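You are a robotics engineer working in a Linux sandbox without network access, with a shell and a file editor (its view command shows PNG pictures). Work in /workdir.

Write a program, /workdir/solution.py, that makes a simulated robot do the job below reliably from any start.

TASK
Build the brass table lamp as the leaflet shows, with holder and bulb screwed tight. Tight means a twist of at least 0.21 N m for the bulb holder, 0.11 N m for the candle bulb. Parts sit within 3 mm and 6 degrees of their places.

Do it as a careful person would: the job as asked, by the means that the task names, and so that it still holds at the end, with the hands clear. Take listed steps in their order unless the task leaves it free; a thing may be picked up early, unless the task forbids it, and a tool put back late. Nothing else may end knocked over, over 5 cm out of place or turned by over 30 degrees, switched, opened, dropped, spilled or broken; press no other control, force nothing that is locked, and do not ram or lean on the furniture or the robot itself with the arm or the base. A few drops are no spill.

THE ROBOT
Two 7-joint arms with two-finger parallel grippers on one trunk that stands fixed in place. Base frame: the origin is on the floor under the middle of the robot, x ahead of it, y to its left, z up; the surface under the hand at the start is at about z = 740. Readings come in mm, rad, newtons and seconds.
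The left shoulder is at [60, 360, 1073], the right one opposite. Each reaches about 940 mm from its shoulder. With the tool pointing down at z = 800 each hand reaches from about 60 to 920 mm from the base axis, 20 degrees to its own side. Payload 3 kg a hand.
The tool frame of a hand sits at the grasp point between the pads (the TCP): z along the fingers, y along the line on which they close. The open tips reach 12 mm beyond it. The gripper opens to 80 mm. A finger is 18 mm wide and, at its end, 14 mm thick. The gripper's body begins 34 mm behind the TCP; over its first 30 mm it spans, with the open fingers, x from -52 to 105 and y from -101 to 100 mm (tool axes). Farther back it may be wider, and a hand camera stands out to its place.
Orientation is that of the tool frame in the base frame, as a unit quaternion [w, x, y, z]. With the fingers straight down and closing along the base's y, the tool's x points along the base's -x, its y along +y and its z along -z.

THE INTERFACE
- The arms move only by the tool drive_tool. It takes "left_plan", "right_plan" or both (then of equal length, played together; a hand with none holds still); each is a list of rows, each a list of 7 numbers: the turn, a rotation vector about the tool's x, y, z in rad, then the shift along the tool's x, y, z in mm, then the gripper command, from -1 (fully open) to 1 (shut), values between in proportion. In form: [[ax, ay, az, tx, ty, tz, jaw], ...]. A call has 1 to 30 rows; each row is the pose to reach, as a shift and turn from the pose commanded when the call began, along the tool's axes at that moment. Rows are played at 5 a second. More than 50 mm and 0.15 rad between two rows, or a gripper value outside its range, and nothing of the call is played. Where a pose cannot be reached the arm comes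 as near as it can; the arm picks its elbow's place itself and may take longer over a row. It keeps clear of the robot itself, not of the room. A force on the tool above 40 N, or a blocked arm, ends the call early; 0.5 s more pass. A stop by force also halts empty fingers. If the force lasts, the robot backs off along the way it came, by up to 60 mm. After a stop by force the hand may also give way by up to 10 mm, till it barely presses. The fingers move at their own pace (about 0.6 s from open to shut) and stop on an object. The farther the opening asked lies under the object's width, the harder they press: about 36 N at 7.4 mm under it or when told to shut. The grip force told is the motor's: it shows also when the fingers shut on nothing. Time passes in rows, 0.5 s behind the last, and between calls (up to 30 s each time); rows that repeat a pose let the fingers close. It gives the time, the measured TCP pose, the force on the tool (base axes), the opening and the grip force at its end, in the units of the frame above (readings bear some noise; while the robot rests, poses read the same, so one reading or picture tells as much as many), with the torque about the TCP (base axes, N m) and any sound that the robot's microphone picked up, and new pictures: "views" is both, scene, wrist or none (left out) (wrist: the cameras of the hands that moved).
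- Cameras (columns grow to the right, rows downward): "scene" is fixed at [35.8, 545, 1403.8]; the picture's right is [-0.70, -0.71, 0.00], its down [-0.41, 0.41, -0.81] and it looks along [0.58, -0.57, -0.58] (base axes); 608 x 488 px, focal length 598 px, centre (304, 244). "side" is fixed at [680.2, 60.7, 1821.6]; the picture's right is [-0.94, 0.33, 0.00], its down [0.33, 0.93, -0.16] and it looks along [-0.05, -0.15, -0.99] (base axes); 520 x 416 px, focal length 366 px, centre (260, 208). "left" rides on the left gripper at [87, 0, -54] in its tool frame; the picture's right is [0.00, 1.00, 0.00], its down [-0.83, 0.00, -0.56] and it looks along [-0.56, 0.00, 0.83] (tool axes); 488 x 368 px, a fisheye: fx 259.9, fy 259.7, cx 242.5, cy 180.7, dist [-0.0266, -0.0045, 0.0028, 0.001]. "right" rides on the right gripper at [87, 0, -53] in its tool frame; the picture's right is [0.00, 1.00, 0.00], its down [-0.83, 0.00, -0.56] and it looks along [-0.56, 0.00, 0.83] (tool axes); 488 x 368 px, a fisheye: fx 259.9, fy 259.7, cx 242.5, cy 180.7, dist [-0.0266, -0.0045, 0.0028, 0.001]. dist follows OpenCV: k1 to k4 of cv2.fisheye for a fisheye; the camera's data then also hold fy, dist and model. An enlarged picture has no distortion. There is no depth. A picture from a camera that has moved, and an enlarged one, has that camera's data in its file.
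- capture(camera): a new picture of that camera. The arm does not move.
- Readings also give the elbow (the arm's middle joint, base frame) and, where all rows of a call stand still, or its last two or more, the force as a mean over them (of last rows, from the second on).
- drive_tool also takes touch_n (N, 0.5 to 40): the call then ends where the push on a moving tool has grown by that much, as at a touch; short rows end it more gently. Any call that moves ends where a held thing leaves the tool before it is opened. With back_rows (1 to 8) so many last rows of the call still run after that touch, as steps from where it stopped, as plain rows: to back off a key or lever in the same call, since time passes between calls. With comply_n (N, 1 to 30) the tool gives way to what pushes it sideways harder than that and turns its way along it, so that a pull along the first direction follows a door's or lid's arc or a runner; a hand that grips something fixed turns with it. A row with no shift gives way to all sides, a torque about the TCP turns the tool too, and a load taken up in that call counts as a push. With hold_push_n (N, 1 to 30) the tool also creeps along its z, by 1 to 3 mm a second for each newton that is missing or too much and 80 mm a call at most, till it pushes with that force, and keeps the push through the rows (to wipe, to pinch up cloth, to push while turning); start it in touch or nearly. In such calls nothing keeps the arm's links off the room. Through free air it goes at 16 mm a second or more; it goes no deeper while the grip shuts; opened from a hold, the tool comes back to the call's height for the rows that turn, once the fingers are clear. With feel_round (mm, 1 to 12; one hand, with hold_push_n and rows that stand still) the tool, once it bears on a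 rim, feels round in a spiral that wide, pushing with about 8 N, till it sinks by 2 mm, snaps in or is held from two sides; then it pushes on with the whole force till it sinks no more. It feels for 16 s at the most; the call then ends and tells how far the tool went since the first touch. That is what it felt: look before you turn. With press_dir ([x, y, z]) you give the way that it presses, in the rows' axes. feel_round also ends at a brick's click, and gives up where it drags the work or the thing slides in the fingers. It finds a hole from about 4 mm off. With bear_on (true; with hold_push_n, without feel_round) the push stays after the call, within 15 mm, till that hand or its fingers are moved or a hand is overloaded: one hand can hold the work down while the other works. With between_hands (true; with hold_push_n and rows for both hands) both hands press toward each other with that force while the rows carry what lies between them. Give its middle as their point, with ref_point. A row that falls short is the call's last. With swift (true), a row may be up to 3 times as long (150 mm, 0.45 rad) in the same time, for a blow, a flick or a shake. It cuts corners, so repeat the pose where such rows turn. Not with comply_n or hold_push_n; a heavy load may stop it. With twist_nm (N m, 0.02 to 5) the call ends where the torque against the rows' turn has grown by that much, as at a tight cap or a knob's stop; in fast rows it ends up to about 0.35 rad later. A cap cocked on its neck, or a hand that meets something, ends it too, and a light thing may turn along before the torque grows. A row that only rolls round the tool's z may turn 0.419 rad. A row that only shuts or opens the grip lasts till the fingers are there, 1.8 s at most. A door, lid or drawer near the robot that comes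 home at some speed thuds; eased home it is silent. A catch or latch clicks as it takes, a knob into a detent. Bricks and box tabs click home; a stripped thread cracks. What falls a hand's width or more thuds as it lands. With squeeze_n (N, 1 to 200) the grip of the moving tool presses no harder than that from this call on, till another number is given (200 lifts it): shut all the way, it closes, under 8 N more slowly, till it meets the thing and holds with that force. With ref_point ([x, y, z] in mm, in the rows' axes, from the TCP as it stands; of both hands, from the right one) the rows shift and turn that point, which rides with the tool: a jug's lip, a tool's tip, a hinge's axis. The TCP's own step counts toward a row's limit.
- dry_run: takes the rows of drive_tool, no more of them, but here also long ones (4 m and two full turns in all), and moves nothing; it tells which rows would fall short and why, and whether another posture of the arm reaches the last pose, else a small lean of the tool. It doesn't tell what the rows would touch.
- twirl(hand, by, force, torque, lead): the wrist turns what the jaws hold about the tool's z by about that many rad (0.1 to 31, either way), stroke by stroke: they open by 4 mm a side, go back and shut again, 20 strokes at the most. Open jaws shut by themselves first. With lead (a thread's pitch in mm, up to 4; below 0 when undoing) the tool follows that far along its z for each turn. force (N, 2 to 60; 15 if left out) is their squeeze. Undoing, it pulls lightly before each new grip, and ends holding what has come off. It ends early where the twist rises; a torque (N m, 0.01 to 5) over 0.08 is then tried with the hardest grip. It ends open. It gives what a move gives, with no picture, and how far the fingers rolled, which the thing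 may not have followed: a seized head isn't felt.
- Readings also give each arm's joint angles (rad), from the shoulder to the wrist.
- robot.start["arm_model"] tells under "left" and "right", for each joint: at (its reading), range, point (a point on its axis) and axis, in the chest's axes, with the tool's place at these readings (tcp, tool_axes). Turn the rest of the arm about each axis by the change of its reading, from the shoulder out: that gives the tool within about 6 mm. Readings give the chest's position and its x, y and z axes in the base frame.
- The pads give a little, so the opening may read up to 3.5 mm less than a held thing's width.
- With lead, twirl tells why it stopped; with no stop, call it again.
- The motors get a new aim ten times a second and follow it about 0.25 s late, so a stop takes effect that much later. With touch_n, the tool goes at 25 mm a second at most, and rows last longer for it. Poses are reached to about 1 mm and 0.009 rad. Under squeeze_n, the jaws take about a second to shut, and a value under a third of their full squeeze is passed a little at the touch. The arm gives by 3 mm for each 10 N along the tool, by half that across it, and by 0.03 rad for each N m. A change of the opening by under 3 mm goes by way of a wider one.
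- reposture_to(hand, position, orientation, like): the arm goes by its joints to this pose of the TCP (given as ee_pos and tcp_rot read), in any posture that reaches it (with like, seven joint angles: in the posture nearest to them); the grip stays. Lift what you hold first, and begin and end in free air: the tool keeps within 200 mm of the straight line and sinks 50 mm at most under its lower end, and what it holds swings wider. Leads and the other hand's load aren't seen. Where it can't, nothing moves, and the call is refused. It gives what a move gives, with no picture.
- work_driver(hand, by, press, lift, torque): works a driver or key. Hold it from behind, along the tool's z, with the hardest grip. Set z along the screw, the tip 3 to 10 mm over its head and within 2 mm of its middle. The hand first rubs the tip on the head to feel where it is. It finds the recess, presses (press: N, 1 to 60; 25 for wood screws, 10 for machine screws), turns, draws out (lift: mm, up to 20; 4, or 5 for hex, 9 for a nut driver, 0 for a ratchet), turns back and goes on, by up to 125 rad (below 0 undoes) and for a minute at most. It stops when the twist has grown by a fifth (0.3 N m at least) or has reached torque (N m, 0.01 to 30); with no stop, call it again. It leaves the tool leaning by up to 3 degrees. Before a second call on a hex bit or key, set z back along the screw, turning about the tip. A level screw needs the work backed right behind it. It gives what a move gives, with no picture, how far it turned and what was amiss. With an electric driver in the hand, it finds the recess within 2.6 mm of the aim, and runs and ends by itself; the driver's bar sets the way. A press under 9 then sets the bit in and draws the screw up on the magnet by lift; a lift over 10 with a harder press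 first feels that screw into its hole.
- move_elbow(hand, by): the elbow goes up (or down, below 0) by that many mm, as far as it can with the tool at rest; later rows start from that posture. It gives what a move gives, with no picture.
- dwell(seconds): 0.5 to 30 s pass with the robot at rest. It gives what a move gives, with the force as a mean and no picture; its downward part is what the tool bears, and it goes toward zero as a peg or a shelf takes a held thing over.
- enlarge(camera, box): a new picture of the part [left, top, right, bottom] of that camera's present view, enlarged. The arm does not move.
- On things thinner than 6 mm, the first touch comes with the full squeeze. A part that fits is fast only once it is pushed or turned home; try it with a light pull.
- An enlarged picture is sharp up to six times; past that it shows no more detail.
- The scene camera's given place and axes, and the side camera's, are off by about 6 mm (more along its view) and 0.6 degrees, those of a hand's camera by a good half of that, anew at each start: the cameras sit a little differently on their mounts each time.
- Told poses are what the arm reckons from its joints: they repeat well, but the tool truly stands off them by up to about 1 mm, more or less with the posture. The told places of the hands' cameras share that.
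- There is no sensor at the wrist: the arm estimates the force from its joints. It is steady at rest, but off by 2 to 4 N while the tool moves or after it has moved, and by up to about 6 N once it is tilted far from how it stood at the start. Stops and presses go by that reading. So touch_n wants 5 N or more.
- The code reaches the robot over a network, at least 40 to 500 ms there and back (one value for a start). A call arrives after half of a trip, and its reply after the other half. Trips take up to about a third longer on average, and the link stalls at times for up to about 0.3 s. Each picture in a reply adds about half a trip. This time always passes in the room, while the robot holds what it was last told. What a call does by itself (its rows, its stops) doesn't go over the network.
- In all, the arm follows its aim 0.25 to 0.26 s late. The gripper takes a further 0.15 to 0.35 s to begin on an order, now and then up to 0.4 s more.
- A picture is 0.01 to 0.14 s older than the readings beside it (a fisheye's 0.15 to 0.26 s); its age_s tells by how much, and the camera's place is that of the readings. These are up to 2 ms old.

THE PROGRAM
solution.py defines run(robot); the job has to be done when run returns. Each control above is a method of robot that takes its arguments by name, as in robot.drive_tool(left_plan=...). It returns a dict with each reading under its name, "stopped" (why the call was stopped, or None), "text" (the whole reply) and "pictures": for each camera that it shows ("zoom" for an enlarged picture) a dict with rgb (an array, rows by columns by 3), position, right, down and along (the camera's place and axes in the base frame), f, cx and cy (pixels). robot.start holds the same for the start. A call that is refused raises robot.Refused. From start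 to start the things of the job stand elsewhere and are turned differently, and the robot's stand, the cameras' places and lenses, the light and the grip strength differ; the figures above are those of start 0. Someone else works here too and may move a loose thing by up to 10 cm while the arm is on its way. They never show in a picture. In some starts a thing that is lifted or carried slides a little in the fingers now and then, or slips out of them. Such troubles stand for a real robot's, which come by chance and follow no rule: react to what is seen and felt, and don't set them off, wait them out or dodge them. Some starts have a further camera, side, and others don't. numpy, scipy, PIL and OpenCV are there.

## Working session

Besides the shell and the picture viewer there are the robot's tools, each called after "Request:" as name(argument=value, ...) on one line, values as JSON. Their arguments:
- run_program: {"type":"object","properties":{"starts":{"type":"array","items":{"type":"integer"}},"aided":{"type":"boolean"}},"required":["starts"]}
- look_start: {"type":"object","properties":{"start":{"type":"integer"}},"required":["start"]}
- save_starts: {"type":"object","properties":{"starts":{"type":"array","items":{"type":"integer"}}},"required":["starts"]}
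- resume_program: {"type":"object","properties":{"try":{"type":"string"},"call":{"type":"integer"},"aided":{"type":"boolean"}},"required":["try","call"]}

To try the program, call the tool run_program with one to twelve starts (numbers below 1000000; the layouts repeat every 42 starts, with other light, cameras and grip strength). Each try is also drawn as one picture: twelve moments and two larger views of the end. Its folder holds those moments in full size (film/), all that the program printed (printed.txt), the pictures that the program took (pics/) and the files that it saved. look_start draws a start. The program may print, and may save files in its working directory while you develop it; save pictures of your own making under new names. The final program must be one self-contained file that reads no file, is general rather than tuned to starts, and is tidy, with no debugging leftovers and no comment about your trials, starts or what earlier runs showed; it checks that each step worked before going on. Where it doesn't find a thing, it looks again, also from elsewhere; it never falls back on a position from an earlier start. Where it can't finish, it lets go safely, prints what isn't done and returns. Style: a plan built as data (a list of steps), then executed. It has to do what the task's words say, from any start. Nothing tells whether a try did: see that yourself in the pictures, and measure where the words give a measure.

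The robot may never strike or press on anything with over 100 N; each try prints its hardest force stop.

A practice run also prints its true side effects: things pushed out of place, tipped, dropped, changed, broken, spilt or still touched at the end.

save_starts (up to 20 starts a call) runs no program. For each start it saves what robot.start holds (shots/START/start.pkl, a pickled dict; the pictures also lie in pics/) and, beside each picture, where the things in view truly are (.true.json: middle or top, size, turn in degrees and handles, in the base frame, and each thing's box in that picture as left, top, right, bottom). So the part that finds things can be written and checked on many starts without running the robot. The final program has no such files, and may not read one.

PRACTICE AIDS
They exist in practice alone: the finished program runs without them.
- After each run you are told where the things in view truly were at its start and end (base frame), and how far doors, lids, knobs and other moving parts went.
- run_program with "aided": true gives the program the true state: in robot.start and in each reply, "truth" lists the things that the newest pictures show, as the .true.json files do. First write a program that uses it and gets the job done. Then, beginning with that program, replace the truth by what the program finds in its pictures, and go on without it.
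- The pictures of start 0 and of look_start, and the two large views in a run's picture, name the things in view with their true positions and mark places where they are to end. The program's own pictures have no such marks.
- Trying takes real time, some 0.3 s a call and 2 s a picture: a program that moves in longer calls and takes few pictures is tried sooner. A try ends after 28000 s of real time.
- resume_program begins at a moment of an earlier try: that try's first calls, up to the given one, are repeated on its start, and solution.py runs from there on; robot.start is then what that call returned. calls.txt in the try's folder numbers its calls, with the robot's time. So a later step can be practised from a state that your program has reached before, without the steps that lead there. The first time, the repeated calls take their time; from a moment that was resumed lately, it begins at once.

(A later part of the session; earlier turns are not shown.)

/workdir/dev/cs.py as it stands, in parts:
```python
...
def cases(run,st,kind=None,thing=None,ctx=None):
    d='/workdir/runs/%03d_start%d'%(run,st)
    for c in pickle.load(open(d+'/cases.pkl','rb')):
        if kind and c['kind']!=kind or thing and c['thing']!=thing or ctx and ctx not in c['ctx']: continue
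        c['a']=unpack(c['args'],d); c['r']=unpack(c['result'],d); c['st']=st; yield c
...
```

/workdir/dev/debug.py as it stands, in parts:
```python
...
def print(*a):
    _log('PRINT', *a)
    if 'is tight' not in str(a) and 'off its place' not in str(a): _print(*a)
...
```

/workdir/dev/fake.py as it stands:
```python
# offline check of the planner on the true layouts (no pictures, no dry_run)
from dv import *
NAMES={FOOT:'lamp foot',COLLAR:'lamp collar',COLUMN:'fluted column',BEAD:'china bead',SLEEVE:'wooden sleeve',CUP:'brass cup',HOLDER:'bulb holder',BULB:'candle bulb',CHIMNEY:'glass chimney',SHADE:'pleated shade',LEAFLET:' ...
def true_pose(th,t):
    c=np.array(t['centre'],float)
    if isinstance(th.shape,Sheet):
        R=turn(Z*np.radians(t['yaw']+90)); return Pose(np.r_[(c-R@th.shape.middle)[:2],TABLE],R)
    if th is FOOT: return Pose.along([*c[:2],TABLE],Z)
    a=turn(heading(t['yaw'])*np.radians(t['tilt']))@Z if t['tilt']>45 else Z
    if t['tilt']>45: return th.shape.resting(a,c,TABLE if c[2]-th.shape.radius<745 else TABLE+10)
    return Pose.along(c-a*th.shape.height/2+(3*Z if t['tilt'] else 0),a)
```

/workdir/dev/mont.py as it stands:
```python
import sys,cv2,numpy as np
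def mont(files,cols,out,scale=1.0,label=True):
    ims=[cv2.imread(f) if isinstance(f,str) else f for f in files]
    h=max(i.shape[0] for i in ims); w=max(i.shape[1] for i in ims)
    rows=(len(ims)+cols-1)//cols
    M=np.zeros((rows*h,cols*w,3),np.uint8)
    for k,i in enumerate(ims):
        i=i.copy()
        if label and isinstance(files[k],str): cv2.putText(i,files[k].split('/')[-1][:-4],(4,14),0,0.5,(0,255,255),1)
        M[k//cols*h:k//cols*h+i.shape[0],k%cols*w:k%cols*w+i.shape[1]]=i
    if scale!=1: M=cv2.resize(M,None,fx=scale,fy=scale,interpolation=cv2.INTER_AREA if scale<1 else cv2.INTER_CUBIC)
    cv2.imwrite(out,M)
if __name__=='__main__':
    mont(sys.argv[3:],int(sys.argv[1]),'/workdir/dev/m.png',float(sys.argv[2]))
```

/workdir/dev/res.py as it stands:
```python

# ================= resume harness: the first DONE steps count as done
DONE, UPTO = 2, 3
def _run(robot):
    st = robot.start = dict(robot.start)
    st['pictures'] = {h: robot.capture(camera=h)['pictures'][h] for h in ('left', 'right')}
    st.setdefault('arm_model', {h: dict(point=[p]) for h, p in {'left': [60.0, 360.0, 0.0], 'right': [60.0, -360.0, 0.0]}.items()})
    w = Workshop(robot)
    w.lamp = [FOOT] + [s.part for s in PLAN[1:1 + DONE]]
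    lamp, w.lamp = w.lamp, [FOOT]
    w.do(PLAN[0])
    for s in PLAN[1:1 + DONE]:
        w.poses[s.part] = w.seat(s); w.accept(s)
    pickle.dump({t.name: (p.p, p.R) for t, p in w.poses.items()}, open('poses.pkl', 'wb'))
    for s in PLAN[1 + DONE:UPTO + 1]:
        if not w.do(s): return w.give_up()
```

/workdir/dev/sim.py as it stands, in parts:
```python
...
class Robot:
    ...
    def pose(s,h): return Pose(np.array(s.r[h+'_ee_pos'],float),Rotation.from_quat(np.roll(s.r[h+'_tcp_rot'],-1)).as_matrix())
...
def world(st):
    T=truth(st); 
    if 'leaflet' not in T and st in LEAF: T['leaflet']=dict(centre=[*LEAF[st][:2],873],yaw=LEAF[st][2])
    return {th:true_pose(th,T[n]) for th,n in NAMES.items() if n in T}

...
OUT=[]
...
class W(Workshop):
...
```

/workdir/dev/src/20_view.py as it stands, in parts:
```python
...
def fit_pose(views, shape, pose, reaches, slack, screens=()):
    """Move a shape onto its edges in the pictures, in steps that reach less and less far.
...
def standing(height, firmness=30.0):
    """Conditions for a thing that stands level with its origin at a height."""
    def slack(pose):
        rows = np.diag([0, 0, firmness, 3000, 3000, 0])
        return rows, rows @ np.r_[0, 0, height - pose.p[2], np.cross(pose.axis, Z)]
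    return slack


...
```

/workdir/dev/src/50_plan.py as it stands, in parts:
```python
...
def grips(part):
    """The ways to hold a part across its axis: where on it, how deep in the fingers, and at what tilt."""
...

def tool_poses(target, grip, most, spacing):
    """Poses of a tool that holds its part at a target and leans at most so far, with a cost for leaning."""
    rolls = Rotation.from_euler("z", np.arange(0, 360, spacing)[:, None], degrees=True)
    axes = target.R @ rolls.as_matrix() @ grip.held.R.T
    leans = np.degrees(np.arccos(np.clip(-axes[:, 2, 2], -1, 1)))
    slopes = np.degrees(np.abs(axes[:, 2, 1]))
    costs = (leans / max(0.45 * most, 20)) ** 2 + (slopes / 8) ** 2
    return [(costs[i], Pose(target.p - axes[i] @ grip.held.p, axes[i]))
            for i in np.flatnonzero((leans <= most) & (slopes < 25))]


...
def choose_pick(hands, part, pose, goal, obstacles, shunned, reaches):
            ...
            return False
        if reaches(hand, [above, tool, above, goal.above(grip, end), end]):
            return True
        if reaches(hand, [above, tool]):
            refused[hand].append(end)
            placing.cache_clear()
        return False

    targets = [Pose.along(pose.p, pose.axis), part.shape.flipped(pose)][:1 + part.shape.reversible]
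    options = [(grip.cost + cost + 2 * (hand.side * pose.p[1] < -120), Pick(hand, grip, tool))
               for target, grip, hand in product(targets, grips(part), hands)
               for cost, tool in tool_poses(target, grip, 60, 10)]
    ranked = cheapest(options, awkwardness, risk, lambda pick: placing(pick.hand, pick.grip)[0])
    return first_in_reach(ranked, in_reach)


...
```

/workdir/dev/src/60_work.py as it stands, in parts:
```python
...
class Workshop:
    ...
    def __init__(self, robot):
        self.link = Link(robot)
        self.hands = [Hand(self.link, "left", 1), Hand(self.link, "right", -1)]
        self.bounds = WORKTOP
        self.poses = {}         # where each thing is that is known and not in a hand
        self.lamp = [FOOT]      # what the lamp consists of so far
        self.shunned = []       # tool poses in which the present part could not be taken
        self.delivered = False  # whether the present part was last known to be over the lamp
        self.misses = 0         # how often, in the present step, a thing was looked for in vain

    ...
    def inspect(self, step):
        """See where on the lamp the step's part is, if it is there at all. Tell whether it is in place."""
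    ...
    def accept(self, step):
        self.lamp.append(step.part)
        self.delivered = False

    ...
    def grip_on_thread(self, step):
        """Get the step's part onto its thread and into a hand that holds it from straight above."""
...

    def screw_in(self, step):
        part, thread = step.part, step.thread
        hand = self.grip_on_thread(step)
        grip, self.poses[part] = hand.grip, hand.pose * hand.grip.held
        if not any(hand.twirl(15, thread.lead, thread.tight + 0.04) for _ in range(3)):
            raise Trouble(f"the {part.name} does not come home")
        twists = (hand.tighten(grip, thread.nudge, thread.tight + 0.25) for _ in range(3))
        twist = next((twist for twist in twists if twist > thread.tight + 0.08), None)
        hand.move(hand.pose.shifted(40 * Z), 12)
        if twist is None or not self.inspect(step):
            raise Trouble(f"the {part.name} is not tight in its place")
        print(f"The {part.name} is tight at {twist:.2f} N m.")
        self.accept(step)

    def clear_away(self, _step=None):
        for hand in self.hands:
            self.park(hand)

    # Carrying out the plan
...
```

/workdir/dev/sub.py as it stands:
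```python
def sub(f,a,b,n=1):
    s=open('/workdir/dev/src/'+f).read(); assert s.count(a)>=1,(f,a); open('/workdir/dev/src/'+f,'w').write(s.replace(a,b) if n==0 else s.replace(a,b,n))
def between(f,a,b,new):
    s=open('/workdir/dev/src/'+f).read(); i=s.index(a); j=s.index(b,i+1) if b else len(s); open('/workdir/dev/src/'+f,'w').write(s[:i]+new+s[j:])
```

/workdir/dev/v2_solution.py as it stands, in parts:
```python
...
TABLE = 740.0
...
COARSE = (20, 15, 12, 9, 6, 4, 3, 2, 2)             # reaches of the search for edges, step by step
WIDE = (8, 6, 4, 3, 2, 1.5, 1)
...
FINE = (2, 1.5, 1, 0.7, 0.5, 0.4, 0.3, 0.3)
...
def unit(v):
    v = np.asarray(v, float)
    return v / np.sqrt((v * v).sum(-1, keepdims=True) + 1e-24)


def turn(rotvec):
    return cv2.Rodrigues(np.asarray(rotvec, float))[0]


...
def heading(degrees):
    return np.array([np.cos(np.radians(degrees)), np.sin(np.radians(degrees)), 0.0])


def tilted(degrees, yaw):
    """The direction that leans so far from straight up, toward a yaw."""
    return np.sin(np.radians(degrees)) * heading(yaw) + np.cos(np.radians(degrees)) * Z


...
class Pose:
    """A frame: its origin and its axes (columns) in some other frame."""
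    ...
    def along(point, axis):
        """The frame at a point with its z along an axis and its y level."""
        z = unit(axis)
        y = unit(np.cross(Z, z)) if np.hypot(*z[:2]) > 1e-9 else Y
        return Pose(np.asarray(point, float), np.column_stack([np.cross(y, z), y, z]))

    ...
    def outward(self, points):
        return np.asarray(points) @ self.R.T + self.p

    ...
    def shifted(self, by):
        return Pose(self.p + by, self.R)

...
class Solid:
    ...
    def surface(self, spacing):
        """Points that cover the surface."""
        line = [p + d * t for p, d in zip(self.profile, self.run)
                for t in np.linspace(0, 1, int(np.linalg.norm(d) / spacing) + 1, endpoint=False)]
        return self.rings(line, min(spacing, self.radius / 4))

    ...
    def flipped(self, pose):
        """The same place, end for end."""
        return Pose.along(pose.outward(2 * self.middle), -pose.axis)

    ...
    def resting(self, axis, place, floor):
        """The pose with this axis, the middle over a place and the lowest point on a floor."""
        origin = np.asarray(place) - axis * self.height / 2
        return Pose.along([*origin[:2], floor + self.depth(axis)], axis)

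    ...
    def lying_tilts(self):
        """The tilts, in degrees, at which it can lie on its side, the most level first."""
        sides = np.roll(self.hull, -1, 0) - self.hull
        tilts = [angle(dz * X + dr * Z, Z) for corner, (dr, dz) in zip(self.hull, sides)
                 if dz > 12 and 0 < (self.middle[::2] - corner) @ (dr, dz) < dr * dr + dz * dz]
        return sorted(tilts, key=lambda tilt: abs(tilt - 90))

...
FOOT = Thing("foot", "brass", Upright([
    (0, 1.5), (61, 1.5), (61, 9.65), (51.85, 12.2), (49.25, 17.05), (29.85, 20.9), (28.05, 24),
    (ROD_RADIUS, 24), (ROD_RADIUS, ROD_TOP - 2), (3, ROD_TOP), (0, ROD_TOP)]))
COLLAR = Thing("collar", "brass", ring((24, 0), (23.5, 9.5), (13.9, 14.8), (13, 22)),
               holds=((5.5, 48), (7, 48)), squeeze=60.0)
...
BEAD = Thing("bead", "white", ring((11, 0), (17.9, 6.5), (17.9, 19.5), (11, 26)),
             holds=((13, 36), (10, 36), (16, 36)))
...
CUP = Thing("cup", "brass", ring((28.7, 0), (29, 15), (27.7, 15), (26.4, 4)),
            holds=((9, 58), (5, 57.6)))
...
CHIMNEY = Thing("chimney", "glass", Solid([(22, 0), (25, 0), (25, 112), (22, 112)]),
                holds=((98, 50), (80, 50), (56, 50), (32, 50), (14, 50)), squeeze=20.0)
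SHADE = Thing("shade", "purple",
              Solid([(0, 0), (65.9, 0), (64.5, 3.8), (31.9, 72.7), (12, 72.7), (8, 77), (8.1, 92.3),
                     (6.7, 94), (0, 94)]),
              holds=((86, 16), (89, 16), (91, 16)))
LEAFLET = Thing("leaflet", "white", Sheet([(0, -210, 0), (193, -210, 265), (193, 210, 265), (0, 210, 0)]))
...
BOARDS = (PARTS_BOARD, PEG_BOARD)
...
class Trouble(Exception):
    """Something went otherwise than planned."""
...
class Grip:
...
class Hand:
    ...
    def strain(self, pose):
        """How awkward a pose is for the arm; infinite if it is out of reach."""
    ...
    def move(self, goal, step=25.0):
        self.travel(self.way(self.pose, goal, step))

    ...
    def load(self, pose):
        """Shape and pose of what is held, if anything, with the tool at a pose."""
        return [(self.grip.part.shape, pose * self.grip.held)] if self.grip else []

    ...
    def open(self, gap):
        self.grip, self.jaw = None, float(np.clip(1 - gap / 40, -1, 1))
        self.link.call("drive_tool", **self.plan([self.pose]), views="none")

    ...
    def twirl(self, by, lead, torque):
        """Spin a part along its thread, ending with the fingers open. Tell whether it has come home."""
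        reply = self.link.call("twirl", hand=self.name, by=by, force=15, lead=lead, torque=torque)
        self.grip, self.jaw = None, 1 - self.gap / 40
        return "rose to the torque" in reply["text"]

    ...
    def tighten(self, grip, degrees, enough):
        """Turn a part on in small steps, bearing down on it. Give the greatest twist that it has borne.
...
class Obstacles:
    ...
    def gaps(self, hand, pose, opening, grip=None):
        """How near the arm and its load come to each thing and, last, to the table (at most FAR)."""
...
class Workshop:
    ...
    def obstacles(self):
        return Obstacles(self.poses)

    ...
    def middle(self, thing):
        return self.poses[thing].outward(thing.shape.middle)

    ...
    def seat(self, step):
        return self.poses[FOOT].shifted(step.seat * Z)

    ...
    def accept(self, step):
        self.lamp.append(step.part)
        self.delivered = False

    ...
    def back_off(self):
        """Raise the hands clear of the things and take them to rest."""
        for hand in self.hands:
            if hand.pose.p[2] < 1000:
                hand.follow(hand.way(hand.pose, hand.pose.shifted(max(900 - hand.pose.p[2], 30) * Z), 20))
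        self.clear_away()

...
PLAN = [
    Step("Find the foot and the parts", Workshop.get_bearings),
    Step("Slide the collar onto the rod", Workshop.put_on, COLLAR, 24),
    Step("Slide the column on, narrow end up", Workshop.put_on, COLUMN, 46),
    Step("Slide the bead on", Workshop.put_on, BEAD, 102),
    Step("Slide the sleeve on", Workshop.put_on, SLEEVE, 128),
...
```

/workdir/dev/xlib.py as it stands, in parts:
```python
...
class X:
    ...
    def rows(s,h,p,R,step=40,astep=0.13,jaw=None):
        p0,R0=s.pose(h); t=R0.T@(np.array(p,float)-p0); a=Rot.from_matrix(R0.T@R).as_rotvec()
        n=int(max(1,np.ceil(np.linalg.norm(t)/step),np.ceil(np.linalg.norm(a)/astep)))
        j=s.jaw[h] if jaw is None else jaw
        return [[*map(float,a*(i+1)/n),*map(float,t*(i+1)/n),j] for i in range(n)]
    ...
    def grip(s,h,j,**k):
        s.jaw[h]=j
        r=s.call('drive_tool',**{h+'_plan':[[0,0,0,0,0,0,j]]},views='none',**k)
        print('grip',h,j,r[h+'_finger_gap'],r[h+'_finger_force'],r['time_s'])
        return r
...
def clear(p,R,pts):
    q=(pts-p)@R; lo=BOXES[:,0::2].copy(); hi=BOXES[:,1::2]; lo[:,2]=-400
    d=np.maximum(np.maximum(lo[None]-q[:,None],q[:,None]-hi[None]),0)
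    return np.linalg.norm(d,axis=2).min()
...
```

```bash
cd /workdir/dev; python3 - <<'E'
from sub import *
sub('50_plan.py', '''def tool_poses(target''', '''def end_grips(part):
    """The ways to hold a lying part by its two ends, which get it away from what it lies against."""
    length = part.shape.height
    return [Grip(part, Pose.along(depth * Z - length / 2 * axis, axis), length, length + play, 4 + depth / 9)
            for axis, depth, play in product((Y, -Y), (3, 6, 9), (14, 8)) if length + play <= 80]


def holdings(part, pose):
    """The grips on a part, each with the pose that the part has once it is between the pads."""
    poses = [Pose.along(pose.p, pose.axis), part.shape.flipped(pose)][:1 + part.shape.reversible]
    found = list(product(poses, grips(part)))
    if abs(pose.axis[2]) < 0.6:
        level = unit(pose.axis * [1, 1, 0])
        levelled = Pose.along(pose.outward(part.shape.middle) - part.shape.height / 2 * level, level)
        found += product([levelled], end_grips(part))
    return found


def tool_poses(target''')
sub('50_plan.py', '''    targets = [Pose.along(pose.p, pose.axis), part.shape.flipped(pose)][:1 + part.shape.reversible]
''', '')
sub('50_plan.py', '''for target, grip, hand in product(targets, grips(part), hands)''', '''for (target, grip), hand in product(holdings(part, pose), hands)''')
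E
cat > t47.py <<'E'
# parts lying against the leaflet / a board / the foot
import sim
from sim import *
import dv
if sys.argv[1]=='old': dv.end_grips=lambda p:[]
for st in map(int,sys.argv[2:]):
  rng=np.random.default_rng(st)
  for k,step in enumerate(PLAN[1:-1]):
    part=step.part; sh=part.shape
    if part in (COLLAR,CUP,SHADE): continue
    for what in ('leaflet','board','foot'):
        R=Robot(st); w=W(R); w.poses=world(st); OUT.clear(); t0=time.time(); w.bounds=(np.array([290,-600]),np.array([1100,600]))
        for s in PLAN[1:1+k]: w.poses[s.part]=w.seat(s); w.accept(s)
        del w.poses[part]; tree=w.obstacles().tree
        if what=='leaflet' and LEAFLET not in w.poses: continue
        for _ in range(200):
            if what=='leaflet': P=w.poses[LEAFLET]; edge=P.outward([0,rng.uniform(-190,190),0]); out=-P.R[:,0]
            elif what=='foot': out=heading(rng.uniform(0,360)); edge=w.poses[FOOT].p+61*out
            else:
                b=BOARDS[rng.integers(2)]
                if b not in w.poses: continue
                c=w.poses[b].outward(b.shape.corners); i=rng.integers(4); edge=c[i]+rng.uniform(.2,.8)*(c[(i+1)%4]-c[i]); out=unit(np.cross(c[(i+1)%4]-c[i],Z))
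            ax=tilted(sh.lying_tilts[0],np.degrees(np.arctan2(out[1],out[0]))+rng.choice([-90,90])+rng.uniform(-12,12))
            gap=lambda d: tree.query(sh.resting(ax,edge+d*out,TABLE).outward(sh.surface(2)))[0].min()
            if edge[0]<330 or gap(sh.radius+25)<15: continue
            d=sh.radius+25
            while gap(d)>2 and d>0: d-=1
            w.poses[part]=sh.resting(ax,edge+d*out,TABLE); break
        else: continue
        at=w.middle(part).round()
        try: w.back_off(); step.action(w,step)
        except Trouble as e: OUT.append('TROUBLE(%s)'%e)
        print(st,part.name,what,at[:2],' '.join(OUT),'cpu %.0f'%(time.time()-t0),flush=True)
E
export OMP_NUM_THREADS=1; (timeout 560 python3 t47.py old 4 9 > a.out 2>&1 &); timeout 560 python3 t47.py new 4 9 > b.out 2>&1; echo OLD; grep -c . a.out; grep TROUBLE a.out | cut -c1-150; echo NEW; grep -c . b.out; cut -c1-170 b.out
```

```text
OLD
36
4 column leaflet [785. 117.] - - - TROUBLE(there is no way to take the column) cpu 8
4 column foot [622. -69.] - -/6s -/6s himney/10s down(470,-70,t0,h-2,l0) -/6s - - TROUBLE(there is no way to take the column) cpu 47
4 bead leaflet [788. -34.] - - - TROUBLE(there is no way to take the bead) cpu 8
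4 bead foot [632.  75.] - - - TROUBLE(there is no way to take the bead) cpu 14
4 sleeve leaflet [790. 117.] - - - TROUBLE(there is no way to take the sleeve) cpu 9
4 sleeve board [ 589. -141.] -/6s -/6s -/6s himney/l20/f20/7s down(670,170,t0,h-2,l20) -/6s -/6s - TROUBLE(there is no way to take the sleeve) cpu 45
4 sleeve foot [589.  78.] -/7s -/7s -/7s TROUBLE(there is no way to take the sleeve) cpu 20
4 bulb holder leaflet [792. -54.] - - - - TROUBLE(there is no way to take the bulb holder) cpu 10
4 bulb holder foot [625.  75.] - - - - TROUBLE(there is no way to take the bulb holder) cpu 23
4 bulb leaflet [787. 125.] - - - - TROUBLE(there is no way to take the bulb) cpu 9
4 bulb foot [522. -14.] - - - - TROUBLE(there is no way to take the bulb) cpu 16
9 column leaflet [859. 120.] - - - TROUBLE(there is no way to take the column) cpu 6
9 bead leaflet [831. -42.] - - - TROUBLE(there is no way to take the bead) cpu 6
9 bead foot [688. -86.] - - - TROUBLE(there is no way to take the bead) cpu 10
9 sleeve leaflet [861. 125.] - - - TROUBLE(there is no way to take the sleeve) cpu 7
9 sleeve board [560. 197.] - - - TROUBLE(there is no way to take the sleeve) cpu 18
9 sleeve foot [ 629. -151.] -/7s -/7s -/7s TROUBLE(there is no way to take the sleeve) cpu 21
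9 bulb holder leaflet [ 808. -182.] - - - - TROUBLE(there is no way to take the bulb holder) cpu 10
9 bulb holder foot [ 615. -157.] - - -/6s - TROUBLE(there is no way to take the bulb holder) cpu 24
9 bulb leaflet [ 817. -135.] - - - - TROUBLE(there is no way to take the bulb) cpu 10
9 bulb foot [ 573. -148.] - - - - TROUBLE(there is no way to take the bulb) cpu 23
NEW
32
4 column leaflet [785. 117.] - - column/l10/f90 down(718,140,t92,h-2,l2) column/l32/f60/X cpu 15
4 column board [374. 188.] column/l10/f90/X rise30 cpu 5
4 column foot [622. -69.] -/7s -/7s column/l10/f90 down(700,-50,t92,h-2,l2) column/l22/f70/6s rise60 cpu 25
4 bead leaflet [788. -34.] - - - TROUBLE(there is no way to take the bead) cpu 8
4 bead board [372. 152.] bead/l31/f60/X cpu 4
4 bead foot [632.  75.] - - bead/f90 down(681,131,t90,h-2,l0) bead/l30/f60 cpu 17
4 sleeve leaflet [790. 117.] - - sleeve/l10/f90 down(707,127,t90,h-2,l0) sleeve/f90 cpu 13
4 sleeve board [ 589. -141.] -/6s -/7s -/7s himney/l20/f20/9s down(670,170,t0,h-2,l20) -/6s -/6s sleeve/f90/g3 down(480,-70,t90,h-2,l0) sleeve/l20/f70 cpu 51
4 sleeve foot [589.  78.] -/7s -/7s sleeve/l10/f90/g2/7s down(697,147,t90,h-2,l0) sleeve/f90 cpu 25
4 bulb holder leaflet [792. -54.] - - - holder/f90 down(430,-10,t90,h-2,l0) - holder/l20/f70 holder cpu 24
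4 bulb holder board [565. 218.] - holder/l10/f90 holder cpu 11
4 bulb holder foot [625.  75.] - - - holder/l20/f90 down(440,0,t90,h-2,l0) - holder/l20/f70 holder cpu 33
4 bulb leaflet [787. 125.] - - - bulb/l10/f90 down(365,-20,t90,h-2,l0) - bulb/l30/f60 bulb cpu 21
4 bulb board [512. 301.] - bulb/l14/f80 bulb cpu 11
4 bulb foot [522. -14.] - - - bulb/l10/f90 down(435,-20,t90,h-2,l0) - bulb/l20/f70 bulb cpu 28
4 chimney leaflet [782. 129.] himney/l30/f60/g3 cpu 5
4 chimney board [ 464. -319.] himney/l40/f50 cpu 3
4 chimney foot [670.  43.] himney/l31/f60 cpu 6
9 column leaflet [859. 120.] - - column/l30/f90 down(408,-0,t92,h-2,l2) column/l22/f70/9s cpu 17
9 column board [ 632. -235.] column/l16/f80/g2/6s rise60 cpu 7
9 column foot [ 659. -140.] column/l16/f80/g2 rise30 cpu 6
9 bead leaflet [831. -42.] - - - TROUBLE(there is no way to take the bead) cpu 7
9 bead board [697. 124.] bead/l31/f60 rise30 cpu 4
9 bead foot [688. -86.] - - bead/l10/f90 down(403,0,t90,h-2,l0) bead/l20/f70 cpu 17
9 sleeve leaflet [861. 125.] - - sleeve/l30/f90 down(400,-0,t90,h-2,l0) sleeve/l20/f70 cpu 14
9 sleeve board [560. 197.] -/7s -/7s sleeve/l30/f90/g2 down(400,-0,t90,h-2,l0) sleeve/l20/f70 cpu 24
9 sleeve foot [ 629. -151.] -/7s -/7s sleeve/l10/f90 down(380,-0,t90,h-2,l0) sleeve/l20/f70 cpu 24
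9 bulb holder leaflet [ 808. -182.] - - - holder/f90 down(400,-0,t90,h-2,l0) - holder/l20/f70 holder cpu 24
9 bulb holder board [ 622. -235.] - holder/l22/f70/g3 holder cpu 11
9 bulb holder foot [ 615. -157.] - - - holder/l10/f90 down(400,-0,t90,h-2,l0) - holder/l20/f70 holder cpu 32
9 bulb leaflet [ 817. -135.] - - - bulb/f90 down(425,-0,t90,h-2,l0) - bulb/l20/f70 bulb cpu 20
9 bulb board [504. 133.] - bulb/l22/f70 bulb cpu 13
```

```bash
cd /workdir/dev; cat > t48.py <<'E'
import sim
from sim import *
import cs
c=list(cs.cases(32,178,'identify','bead'))[-1] if 0 else None
C=[c for c in pickle.load(open('/workdir/runs/032_start178/cases.pkl','rb')) if c['kind']=='identify'][-1]
p,Rm,sc=C['result'][1]; bead=Pose(p,Rm); print(bead.p,bead.axis)
R=Robot(10); w=W(R); P=pickle.load(open('/workdir/runs/032_start178/poses.pkl','rb'))
w.poses={t:Pose(*P[t.name]) for t in NAMES if t.name in P}; w.poses[BEAD]=bead
for s in PLAN[1:3]: w.accept(s)
w.bounds=(np.array([290,-600]),np.array([1100,600])); ob=w.obstacles()
print([t.name for t in ob.things])
for target,g in holdings(BEAD,bead):
    if abs(g.held.axis[1])<.9 or g.opening>35 and 0: continue
    for cost,tool in tool_poses(target,g,60,10):
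        h=w.hands[1]; st=h.strain(tool); gp=ob.gaps(h,tool,g.opening)
        if st<np.inf and g.held.p[2]>8: print(g.held.p,g.opening,tool.axis,'strain %.1f %.1f'%(st,h.strain(tool.shifted(80*Z))),[(ob.things+[FOOT])[i].name+' %.1f'%gp[i] for i in np.argsort(gp)[:2]])
OUT.clear()
try: w.back_off(); PLAN[3].action(w,PLAN[3])
except Trouble as e: OUT.append('TROUBLE(%s)'%e)
print(OUT)
E
OMP_NUM_THREADS=1 python3 t48.py
```

```text
[842.33 -42.73 763.9 ] [ 0.31 -0.82 -0.47]
['foot', 'collar', 'column', 'bead', 'sleeve', 'cup', 'bulb holder', 'bulb', 'chimney', 'shade', 'leaflet', 'parts board', 'peg board']
[  0. -13.   9.] 40.0 [ 0.32  0.12 -0.94] strain 2.7 2.1 ['foot -18.3', 'bead 3.3']
[  0. -13.   9.] 40.0 [ 0.47  0.18 -0.87] strain 2.1 1.8 ['foot -36.6', 'bead 3.3']
[  0. -13.   9.] 40.0 [ 0.6   0.23 -0.77] strain 2.5 2.3 ['foot -42.3', 'column -29.2']
[  0. -13.   9.] 34.0 [ 0.32  0.12 -0.94] strain 2.7 2.1 ['foot -18.3', 'bead 0.3']
[  0. -13.   9.] 34.0 [ 0.47  0.18 -0.87] strain 2.1 1.8 ['foot -36.6', 'bead 0.3']
[  0. -13.   9.] 34.0 [ 0.6   0.23 -0.77] strain 2.5 2.3 ['foot -42.3', 'column -29.2']
[ 0. 13.  9.] 40.0 [ 0.32  0.12 -0.94] strain 1.2 0.5 ['foot -18.3', 'bead 3.3']
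[ 0. 13.  9.] 40.0 [ 0.47  0.18 -0.87] strain 0.5 0.2 ['foot -36.6', 'bead 3.3']
[ 0. 13.  9.] 40.0 [ 0.6   0.23 -0.77] strain 0.9 0.7 ['foot -42.3', 'column -29.2']
[ 0. 13.  9.] 34.0 [ 0.32  0.12 -0.94] strain 1.2 0.5 ['foot -18.3', 'bead 0.3']
[ 0. 13.  9.] 34.0 [ 0.47  0.18 -0.87] strain 0.5 0.2 ['foot -36.6', 'bead 0.3']
[ 0. 13.  9.] 34.0 [ 0.6   0.23 -0.77] strain 0.9 0.7 ['foot -42.3', 'column -29.2']
['-', '-', '-', 'TROUBLE(there is no way to take the bead)']
```

```bash
cd /workdir/dev; python3 - <<'E'
from sub import *
between('50_plan.py', 'def end_grips', 'def tool_poses', '''def end_grips(part):
    """The ways to hold a lying part by its two ends, which get it away from what it lies against."""
    length = part.shape.height
    return [Grip(part, Pose.along(depth * Z - length / 2 * axis, axis), length, length + play, 4 + depth / 9)
            for axis, depth, play in product((Y, -Y), (3, 6, 9), (8, 14, 20)) if length + play <= 80]


def holdings(part, pose):
    """The grips on a part, each with a cost and the pose that the part has once it is between the pads.

    Fingers that close on the ends of a part square it up, so they may come to it a little askew.
    """
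    shape = part.shape
    poses = [Pose.along(pose.p, pose.axis), shape.flipped(pose)][:1 + shape.reversible]
    found = [(grip.cost, grip, target) for target in poses for grip in grips(part)]
    for askew in product((-1, 0, 1), repeat=2) if abs(pose.axis[2]) < 0.6 else ():
        level = Pose.along(pose.outward(shape.middle), pose.axis * [1, 1, 0])
        target = level * Pose(np.zeros(3), turn(np.r_[askew, 0] * 7 / shape.height))
        target = Pose.along(target.outward(-shape.middle), target.axis)
        found += [(grip.cost + 2 * np.abs(askew).sum(), grip, target) for grip in end_grips(part)]
    return found


''')
sub('50_plan.py', '''(grip.cost + cost + 2 *''', '''(effort + cost + 2 *''')
sub('50_plan.py', '''for (target, grip), hand in''', '''for (effort, grip, target), hand in''')
E
python3 - <<'E'
s=open('/workdir/dev/t48.py').read()
a=s.index('for target,g in'); b=s.index('OUT.clear()')
s=s[:a]+'''rows=[]
for _,g,target in holdings(BEAD,bead):
    if abs(g.held.axis[1])<.9: continue
    for cost,tool in tool_poses(target,g,60,10):
      for h in w.hands:
        st=h.strain(tool)
        if st<np.inf:
            gp=ob.gaps(h,tool,g.opening); rows.append((gp.min(),h.name,g.held.p,g.opening,tool.axis,'strain %.1f %.1f'%(st,h.strain(tool.shifted(80*Z))),[(ob.things+[FOOT])[i].name+' %.1f'%gp[i] for i in np.argsort(gp)[:3]]))
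for r in sorted(rows,key=lambda r:-r[0])[:8]: print(*r[1:])
'''+s[b:]
open('/workdir/dev/t48.py','w').write(s)
E
OMP_NUM_THREADS=1 python3 t48.py
```

```text
[842.33 -42.73 763.9 ] [ 0.31 -0.82 -0.47]
['foot', 'collar', 'column', 'bead', 'sleeve', 'cup', 'bulb holder', 'bulb', 'chimney', 'shade', 'leaflet', 'parts board', 'peg board']
right [  0. -13.   9.] 34.0 [ 0.23  0.35 -0.91] strain 2.8 2.0 ['leaflet 0.0', 'foot 0.1', 'bead 1.9']
right [  0. -13.   9.] 40.0 [ 0.23  0.35 -0.91] strain 2.8 2.0 ['leaflet 0.0', 'foot 0.1', 'foot 2.9']
right [  0. -13.   9.] 46.0 [ 0.23  0.35 -0.91] strain 2.8 2.0 ['leaflet 0.0', 'foot 0.1', 'foot 2.1']
right [ 0. 13.  9.] 34.0 [ 0.23  0.35 -0.91] strain 1.3 0.6 ['leaflet 0.0', 'foot 0.1', 'bead 1.9']
right [ 0. 13.  9.] 40.0 [ 0.23  0.35 -0.91] strain 1.3 0.6 ['leaflet 0.0', 'foot 0.1', 'foot 2.9']
right [ 0. 13.  9.] 46.0 [ 0.23  0.35 -0.91] strain 1.3 0.6 ['leaflet 0.0', 'foot 0.1', 'foot 2.1']
right [ 0. 13.  9.] 34.0 [ 0.27  0.48 -0.84] strain 0.8 0.3 ['foot -1.1', 'leaflet 0.0', 'bead 1.1']
right [ 0. 13.  9.] 40.0 [ 0.27  0.48 -0.84] strain 0.8 0.3 ['foot -1.1', 'leaflet 0.0', 'foot 1.7']
['-', '-', '-', 'TROUBLE(there is no way to take the bead)']
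```

```bash
cd /workdir/dev; python3 - <<'E'
s=open('t47.py').read()
s=s.replace("if sys.argv[1]=='old': dv.end_grips=lambda p:[]","""if sys.argv[1]=='old': dv.end_grips=lambda p:[]
if sys.argv[1]=='plain':
    _h=dv.holdings; dv.holdings=lambda p,q:[x for x in _h(p,q) if x[0]<x[1].cost+1]""")
s=s.replace("for what in ('leaflet','board','foot'):","for what in ('leaflet',)*(4 if part is BEAD else 1):").replace("(COLLAR,CUP,SHADE)","(COLLAR,CUP,SHADE,CHIMNEY)")
open('t49.py','w').write(s)
E
export OMP_NUM_THREADS=1; (timeout 570 python3 t49.py plain 4 9 22 31 0 > a.out 2>&1 &); timeout 570 python3 t49.py new 4 9 22 31 0 > b.out 2>&1; echo PLAIN; grep -c . a.out; grep TROUBLE a.out | cut -c1-50; echo ASKEW; grep -c . b.out; grep TROUBLE b.out | cut -c1-50; awk '{print $NF}' b.out | tr '\n' ' '
```

```text
PLAIN
31
4 bulb holder leaflet [788.  27.] - - - - TROUBLE(
9 bead leaflet [834. -24.] - - - TROUBLE(there is 
9 bulb leaflet [823. -94.] - - - - TROUBLE(there i
22 column leaflet [853. -22.] - - - himney/l30/f60
22 bead leaflet [835.  86.] - - - sleeve/10s down(
22 bead leaflet [858. -35.] - - - himney/l30/f60/7
22 sleeve leaflet [827. 140.] - - - TROUBLE(there 
22 bulb holder leaflet [855. -21.] - - - - himney/
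22 bulb leaflet [854. -13.] - - - - himney/l30/f60
ASKEW
23
9 bulb leaflet [823. -94.] - - - - TROUBLE(there i
22 column leaflet [853. -22.] - - - himney/l30/f60
22 sleeve leaflet [827. 140.] -/7s -/6s -/7s TROUB
22 bulb holder leaflet [855. -21.] - - - - himney/
28 22 21 19 21 27 45 34 25 18 18 21 22 20 36 13 38 24 23 18 20 20 35 
```

```bash
cd /workdir/dev; python3 - <<'E'
from sub import *
between('60_work.py', '    def screw_in', '    def clear_away', '''    def screw_in(self, step):
        """Spin a part home and tighten it. One that has just been spun home is only gripped anew for that."""
        part, thread = step.part, step.thread
        hand = self.grip_on_thread(step)
        grip, self.poses[part] = hand.grip, hand.pose * hand.grip.held
        if self.spun:
            hand.open(grip.opening)
        elif not any(hand.twirl(15, thread.lead, thread.tight + 0.04) for _ in range(3)):
            raise Trouble(f"the {part.name} does not come home")
        self.spun = not self.spun
        twist = hand.tighten(grip, thread.nudge, thread.tight + 0.25)
        hand.move(hand.pose.shifted(40 * Z), 12)
        if twist < thread.tight + 0.08 or not self.inspect(step):
            raise Trouble(f"the {part.name} is not tight in its place")
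        print(f"The {part.name} is tight at {twist:.2f} N m.")
        self.accept(step)

''')
sub('60_work.py', '''        self.misses = 0         # how''', '''        self.spun = False       # whether the last attempt has spun it home on its thread
        self.misses = 0         # how''')
sub('60_work.py', '''        self.lamp.append(step.part)
        self.delivered = False''', '''        self.lamp.append(step.part)
        self.delivered = self.spun = False''')
E
python3 lint.py 2>&1 | tail
head -90 ../runs/028_start176/calls.txt | awk '{printf "%s:%s ", $1, substr($4,1,3)} END {print ""}'; ls ../runs/028_start176/pics | grep zoom.png | head -14 | tr '\n' ' '
```

```text
free unused {'_pose'}
unused def __mul__
edges unused {'_eye'}
get_bearings unused {'_step'}
clear_away unused {'_step'}
1:dri 2:rep 3:dri 4:rep 5:dri 6:cap 7:dri 8:cap 9:dri 10:cap 11:dri 12:cap 13:dri 14:rep 15:dri 16:cap 17:dri 18:cap 19:dri 20:cap 21:dri 22:cap 23:dry 24:dri 25:enl 26:dry 27:dri 28:enl 29:dry 30:dri 31:enl 32:dry 33:dri 34:enl 35:dry 36:dri 37:enl 38:dri 39:dri 40:dri 41:rep 42:dri 43:cap 44:dri 45:cap 46:dri 47:cap 48:dri 49:cap 50:dri 51:rep 52:dri 53:cap 54:dri 55:cap 56:dri 57:cap 58:dri 59:cap 60:dri 61:rep 62:dry 63:dri 64:enl 65:dry 66:dri 67:enl 68:dry 69:dri 70:enl 71:dry 72:dri 73:enl 74:dry 75:dri 76:enl 77:dri 78:dri 79:rep 80:dry 81:dri 82:enl 83:dry 84:dri 85:enl 86:dry 87:dri 88:enl 89:dry 90:dri 
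031_zoom.png 035_zoom.png 039_zoom.png 042_zoom.png 046_zoom.png 081_zoom.png 084_zoom.png 088_zoom.png 091_zoom.png 095_zoom.png 103_zoom.png 106_zoom.png 109_zoom.png 113_zoom.png 
```

```bash
cd /workdir; python3 dev/mont.py 5 0.45 runs/028_start176/pics/{031,035,039,042,046,081,084,088,091,095}_zoom.png; grep -n "spun" dev/src/60_work.py; grep -n "def holdings\|def end_grips" dev/src/50_plan.py
```

```text
36:        self.spun = False       # whether the last attempt has spun it home on its thread
470:        self.delivered = self.spun = False
506:        """Spin a part home and tighten it. One that has just been spun home is only gripped anew for that."""
510:        if self.spun:
514:        self.spun = not self.spun
98:def end_grips(part):
105:def holdings(part, pose):
```

View /workdir/dev/m.png

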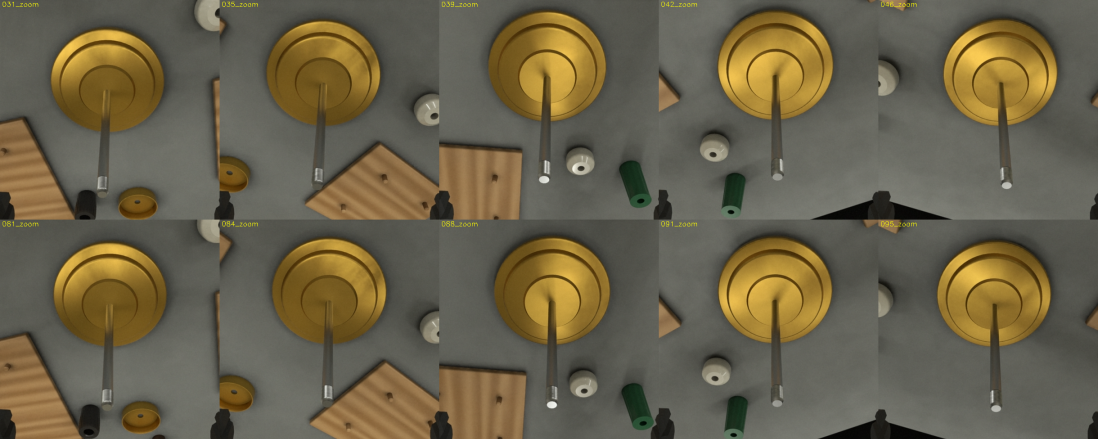

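```bash
cd /workdir/dev; grep -n -A32 "^def fit_pose" src/20_view.py; grep -n "COARSE" src/*.py; cat > t50.py <<'E'
from cs import *
rng=np.random.default_rng(0); res={}
for st in (126,127,128,130,132,138,141,144):
    C=[c for c in cases(26,st,'fit_pose','foot','calibrate') if len(c['a'][0])==1 and len(c['a'][3])==len(WIDE)+1][:5]
    for c in C:
        views=c['a'][0]; true=Pose.along([*c['truth']['centre'][:2],TABLE],Z)
        for off in (0,7,11,16):
            known=true.shifted(off*heading(rng.uniform(0,360)))
            for name,reach in (('wide',WIDE+(1,)),('coarse',COARSE+WIDE[-2:]),('c12',COARSE[2:]+WIDE[-2:])):
                fit=fit_pose(views,FOOT.shape,known,reach,standing(TABLE,0.1)); fit=fit_pose(views,FOOT.shape,fit.pose,FINE[2:],free)
                res.setdefault((name,off),[]).append(fit.score>0.3 and np.linalg.norm(fit.pose.p-true.p)<8)
for k,v in sorted(res.items()): print(k,'%d/%d'%(sum(v),len(v)))
E
OMP_NUM_THREADS=1 timeout 570 python3 t50.py
```

```text
155:def fit_pose(views, shape, pose, reaches, slack, screens=()):
156-    """Move a shape onto its edges in the pictures, in steps that reach less and less far.
157-
158-    `slack` is a function of the pose. It gives rows and values of further linear conditions on
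159-    the step (shift of the middle in mm, turn about it in rad). Since the arm's readings are a
160-    little off, each view may see the shape shifted somewhat.
161-    """
162-    shifts = np.zeros((len(views), 3))
163-    size = 6 + shifts.size
164-    damping = np.r_[[0.05] * 3, [0.05 * shape.radius] * 3, [1.5] * shifts.size]
165-    for reach in reaches:
166-        middle = pose.outward(shape.middle)
167-        rows, values = slack(pose)
168-        rows = [np.diag(damping), np.pad(rows, ((0, 0), (0, shifts.size)))]
169-        values = [-damping * np.r_[np.zeros(6), shifts.ravel()], values]
170-        hits = []
171-        for i, view in enumerate(views):
172-            match = match_edges(view, shape, pose.shifted(shifts[i]), reach, screens)
173-            block = np.zeros((len(match.points), size))
174-            block[:, :3] = block[:, 6 + 3 * i:9 + 3 * i] = match.pulls
175-            block[:, 3:6] = np.cross(match.points - middle, match.pulls)
176-            weight = np.sqrt(match.weights / (1 + (match.misses / (0.6 * reach)) ** 2))
177-            rows.append(block * weight[:, None])
178-            values.append(match.misses * weight)
179-            hits.extend(match.weights * np.exp(-(match.misses / reach) ** 2))
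180-        step = np.linalg.lstsq(np.vstack(rows), np.concatenate(values), rcond=None)[0]
181-        R = turn(step[3:6]) @ pose.R
182-        pose = Pose(middle + step[:3] - R @ shape.middle, R)
183-        shifts += step[6:].reshape(-1, 3)
184-    return Fit(pose, sum(hits) / (len(hits) + 5))
185-
186-
187-def free(_pose):
src/00_head.py:42:COARSE = (20, 15, 12, 9, 6, 4, 3, 2, 2)             # reaches of the search for edges, step by step
src/30_find.py:109:            best = best_of([best, fit_pose(views, shape, start, COARSE, standing(TABLE))])
('c12', 0) 38/40
('c12', 7) 38/40
('c12', 11) 38/40
('c12', 16) 20/40
('coarse', 0) 38/40
('coarse', 7) 38/40
('coarse', 11) 38/40
('coarse', 16) 37/40
('wide', 0) 38/40
('wide', 7) 38/40
('wide', 11) 32/40
('wide', 16) 4/40
```

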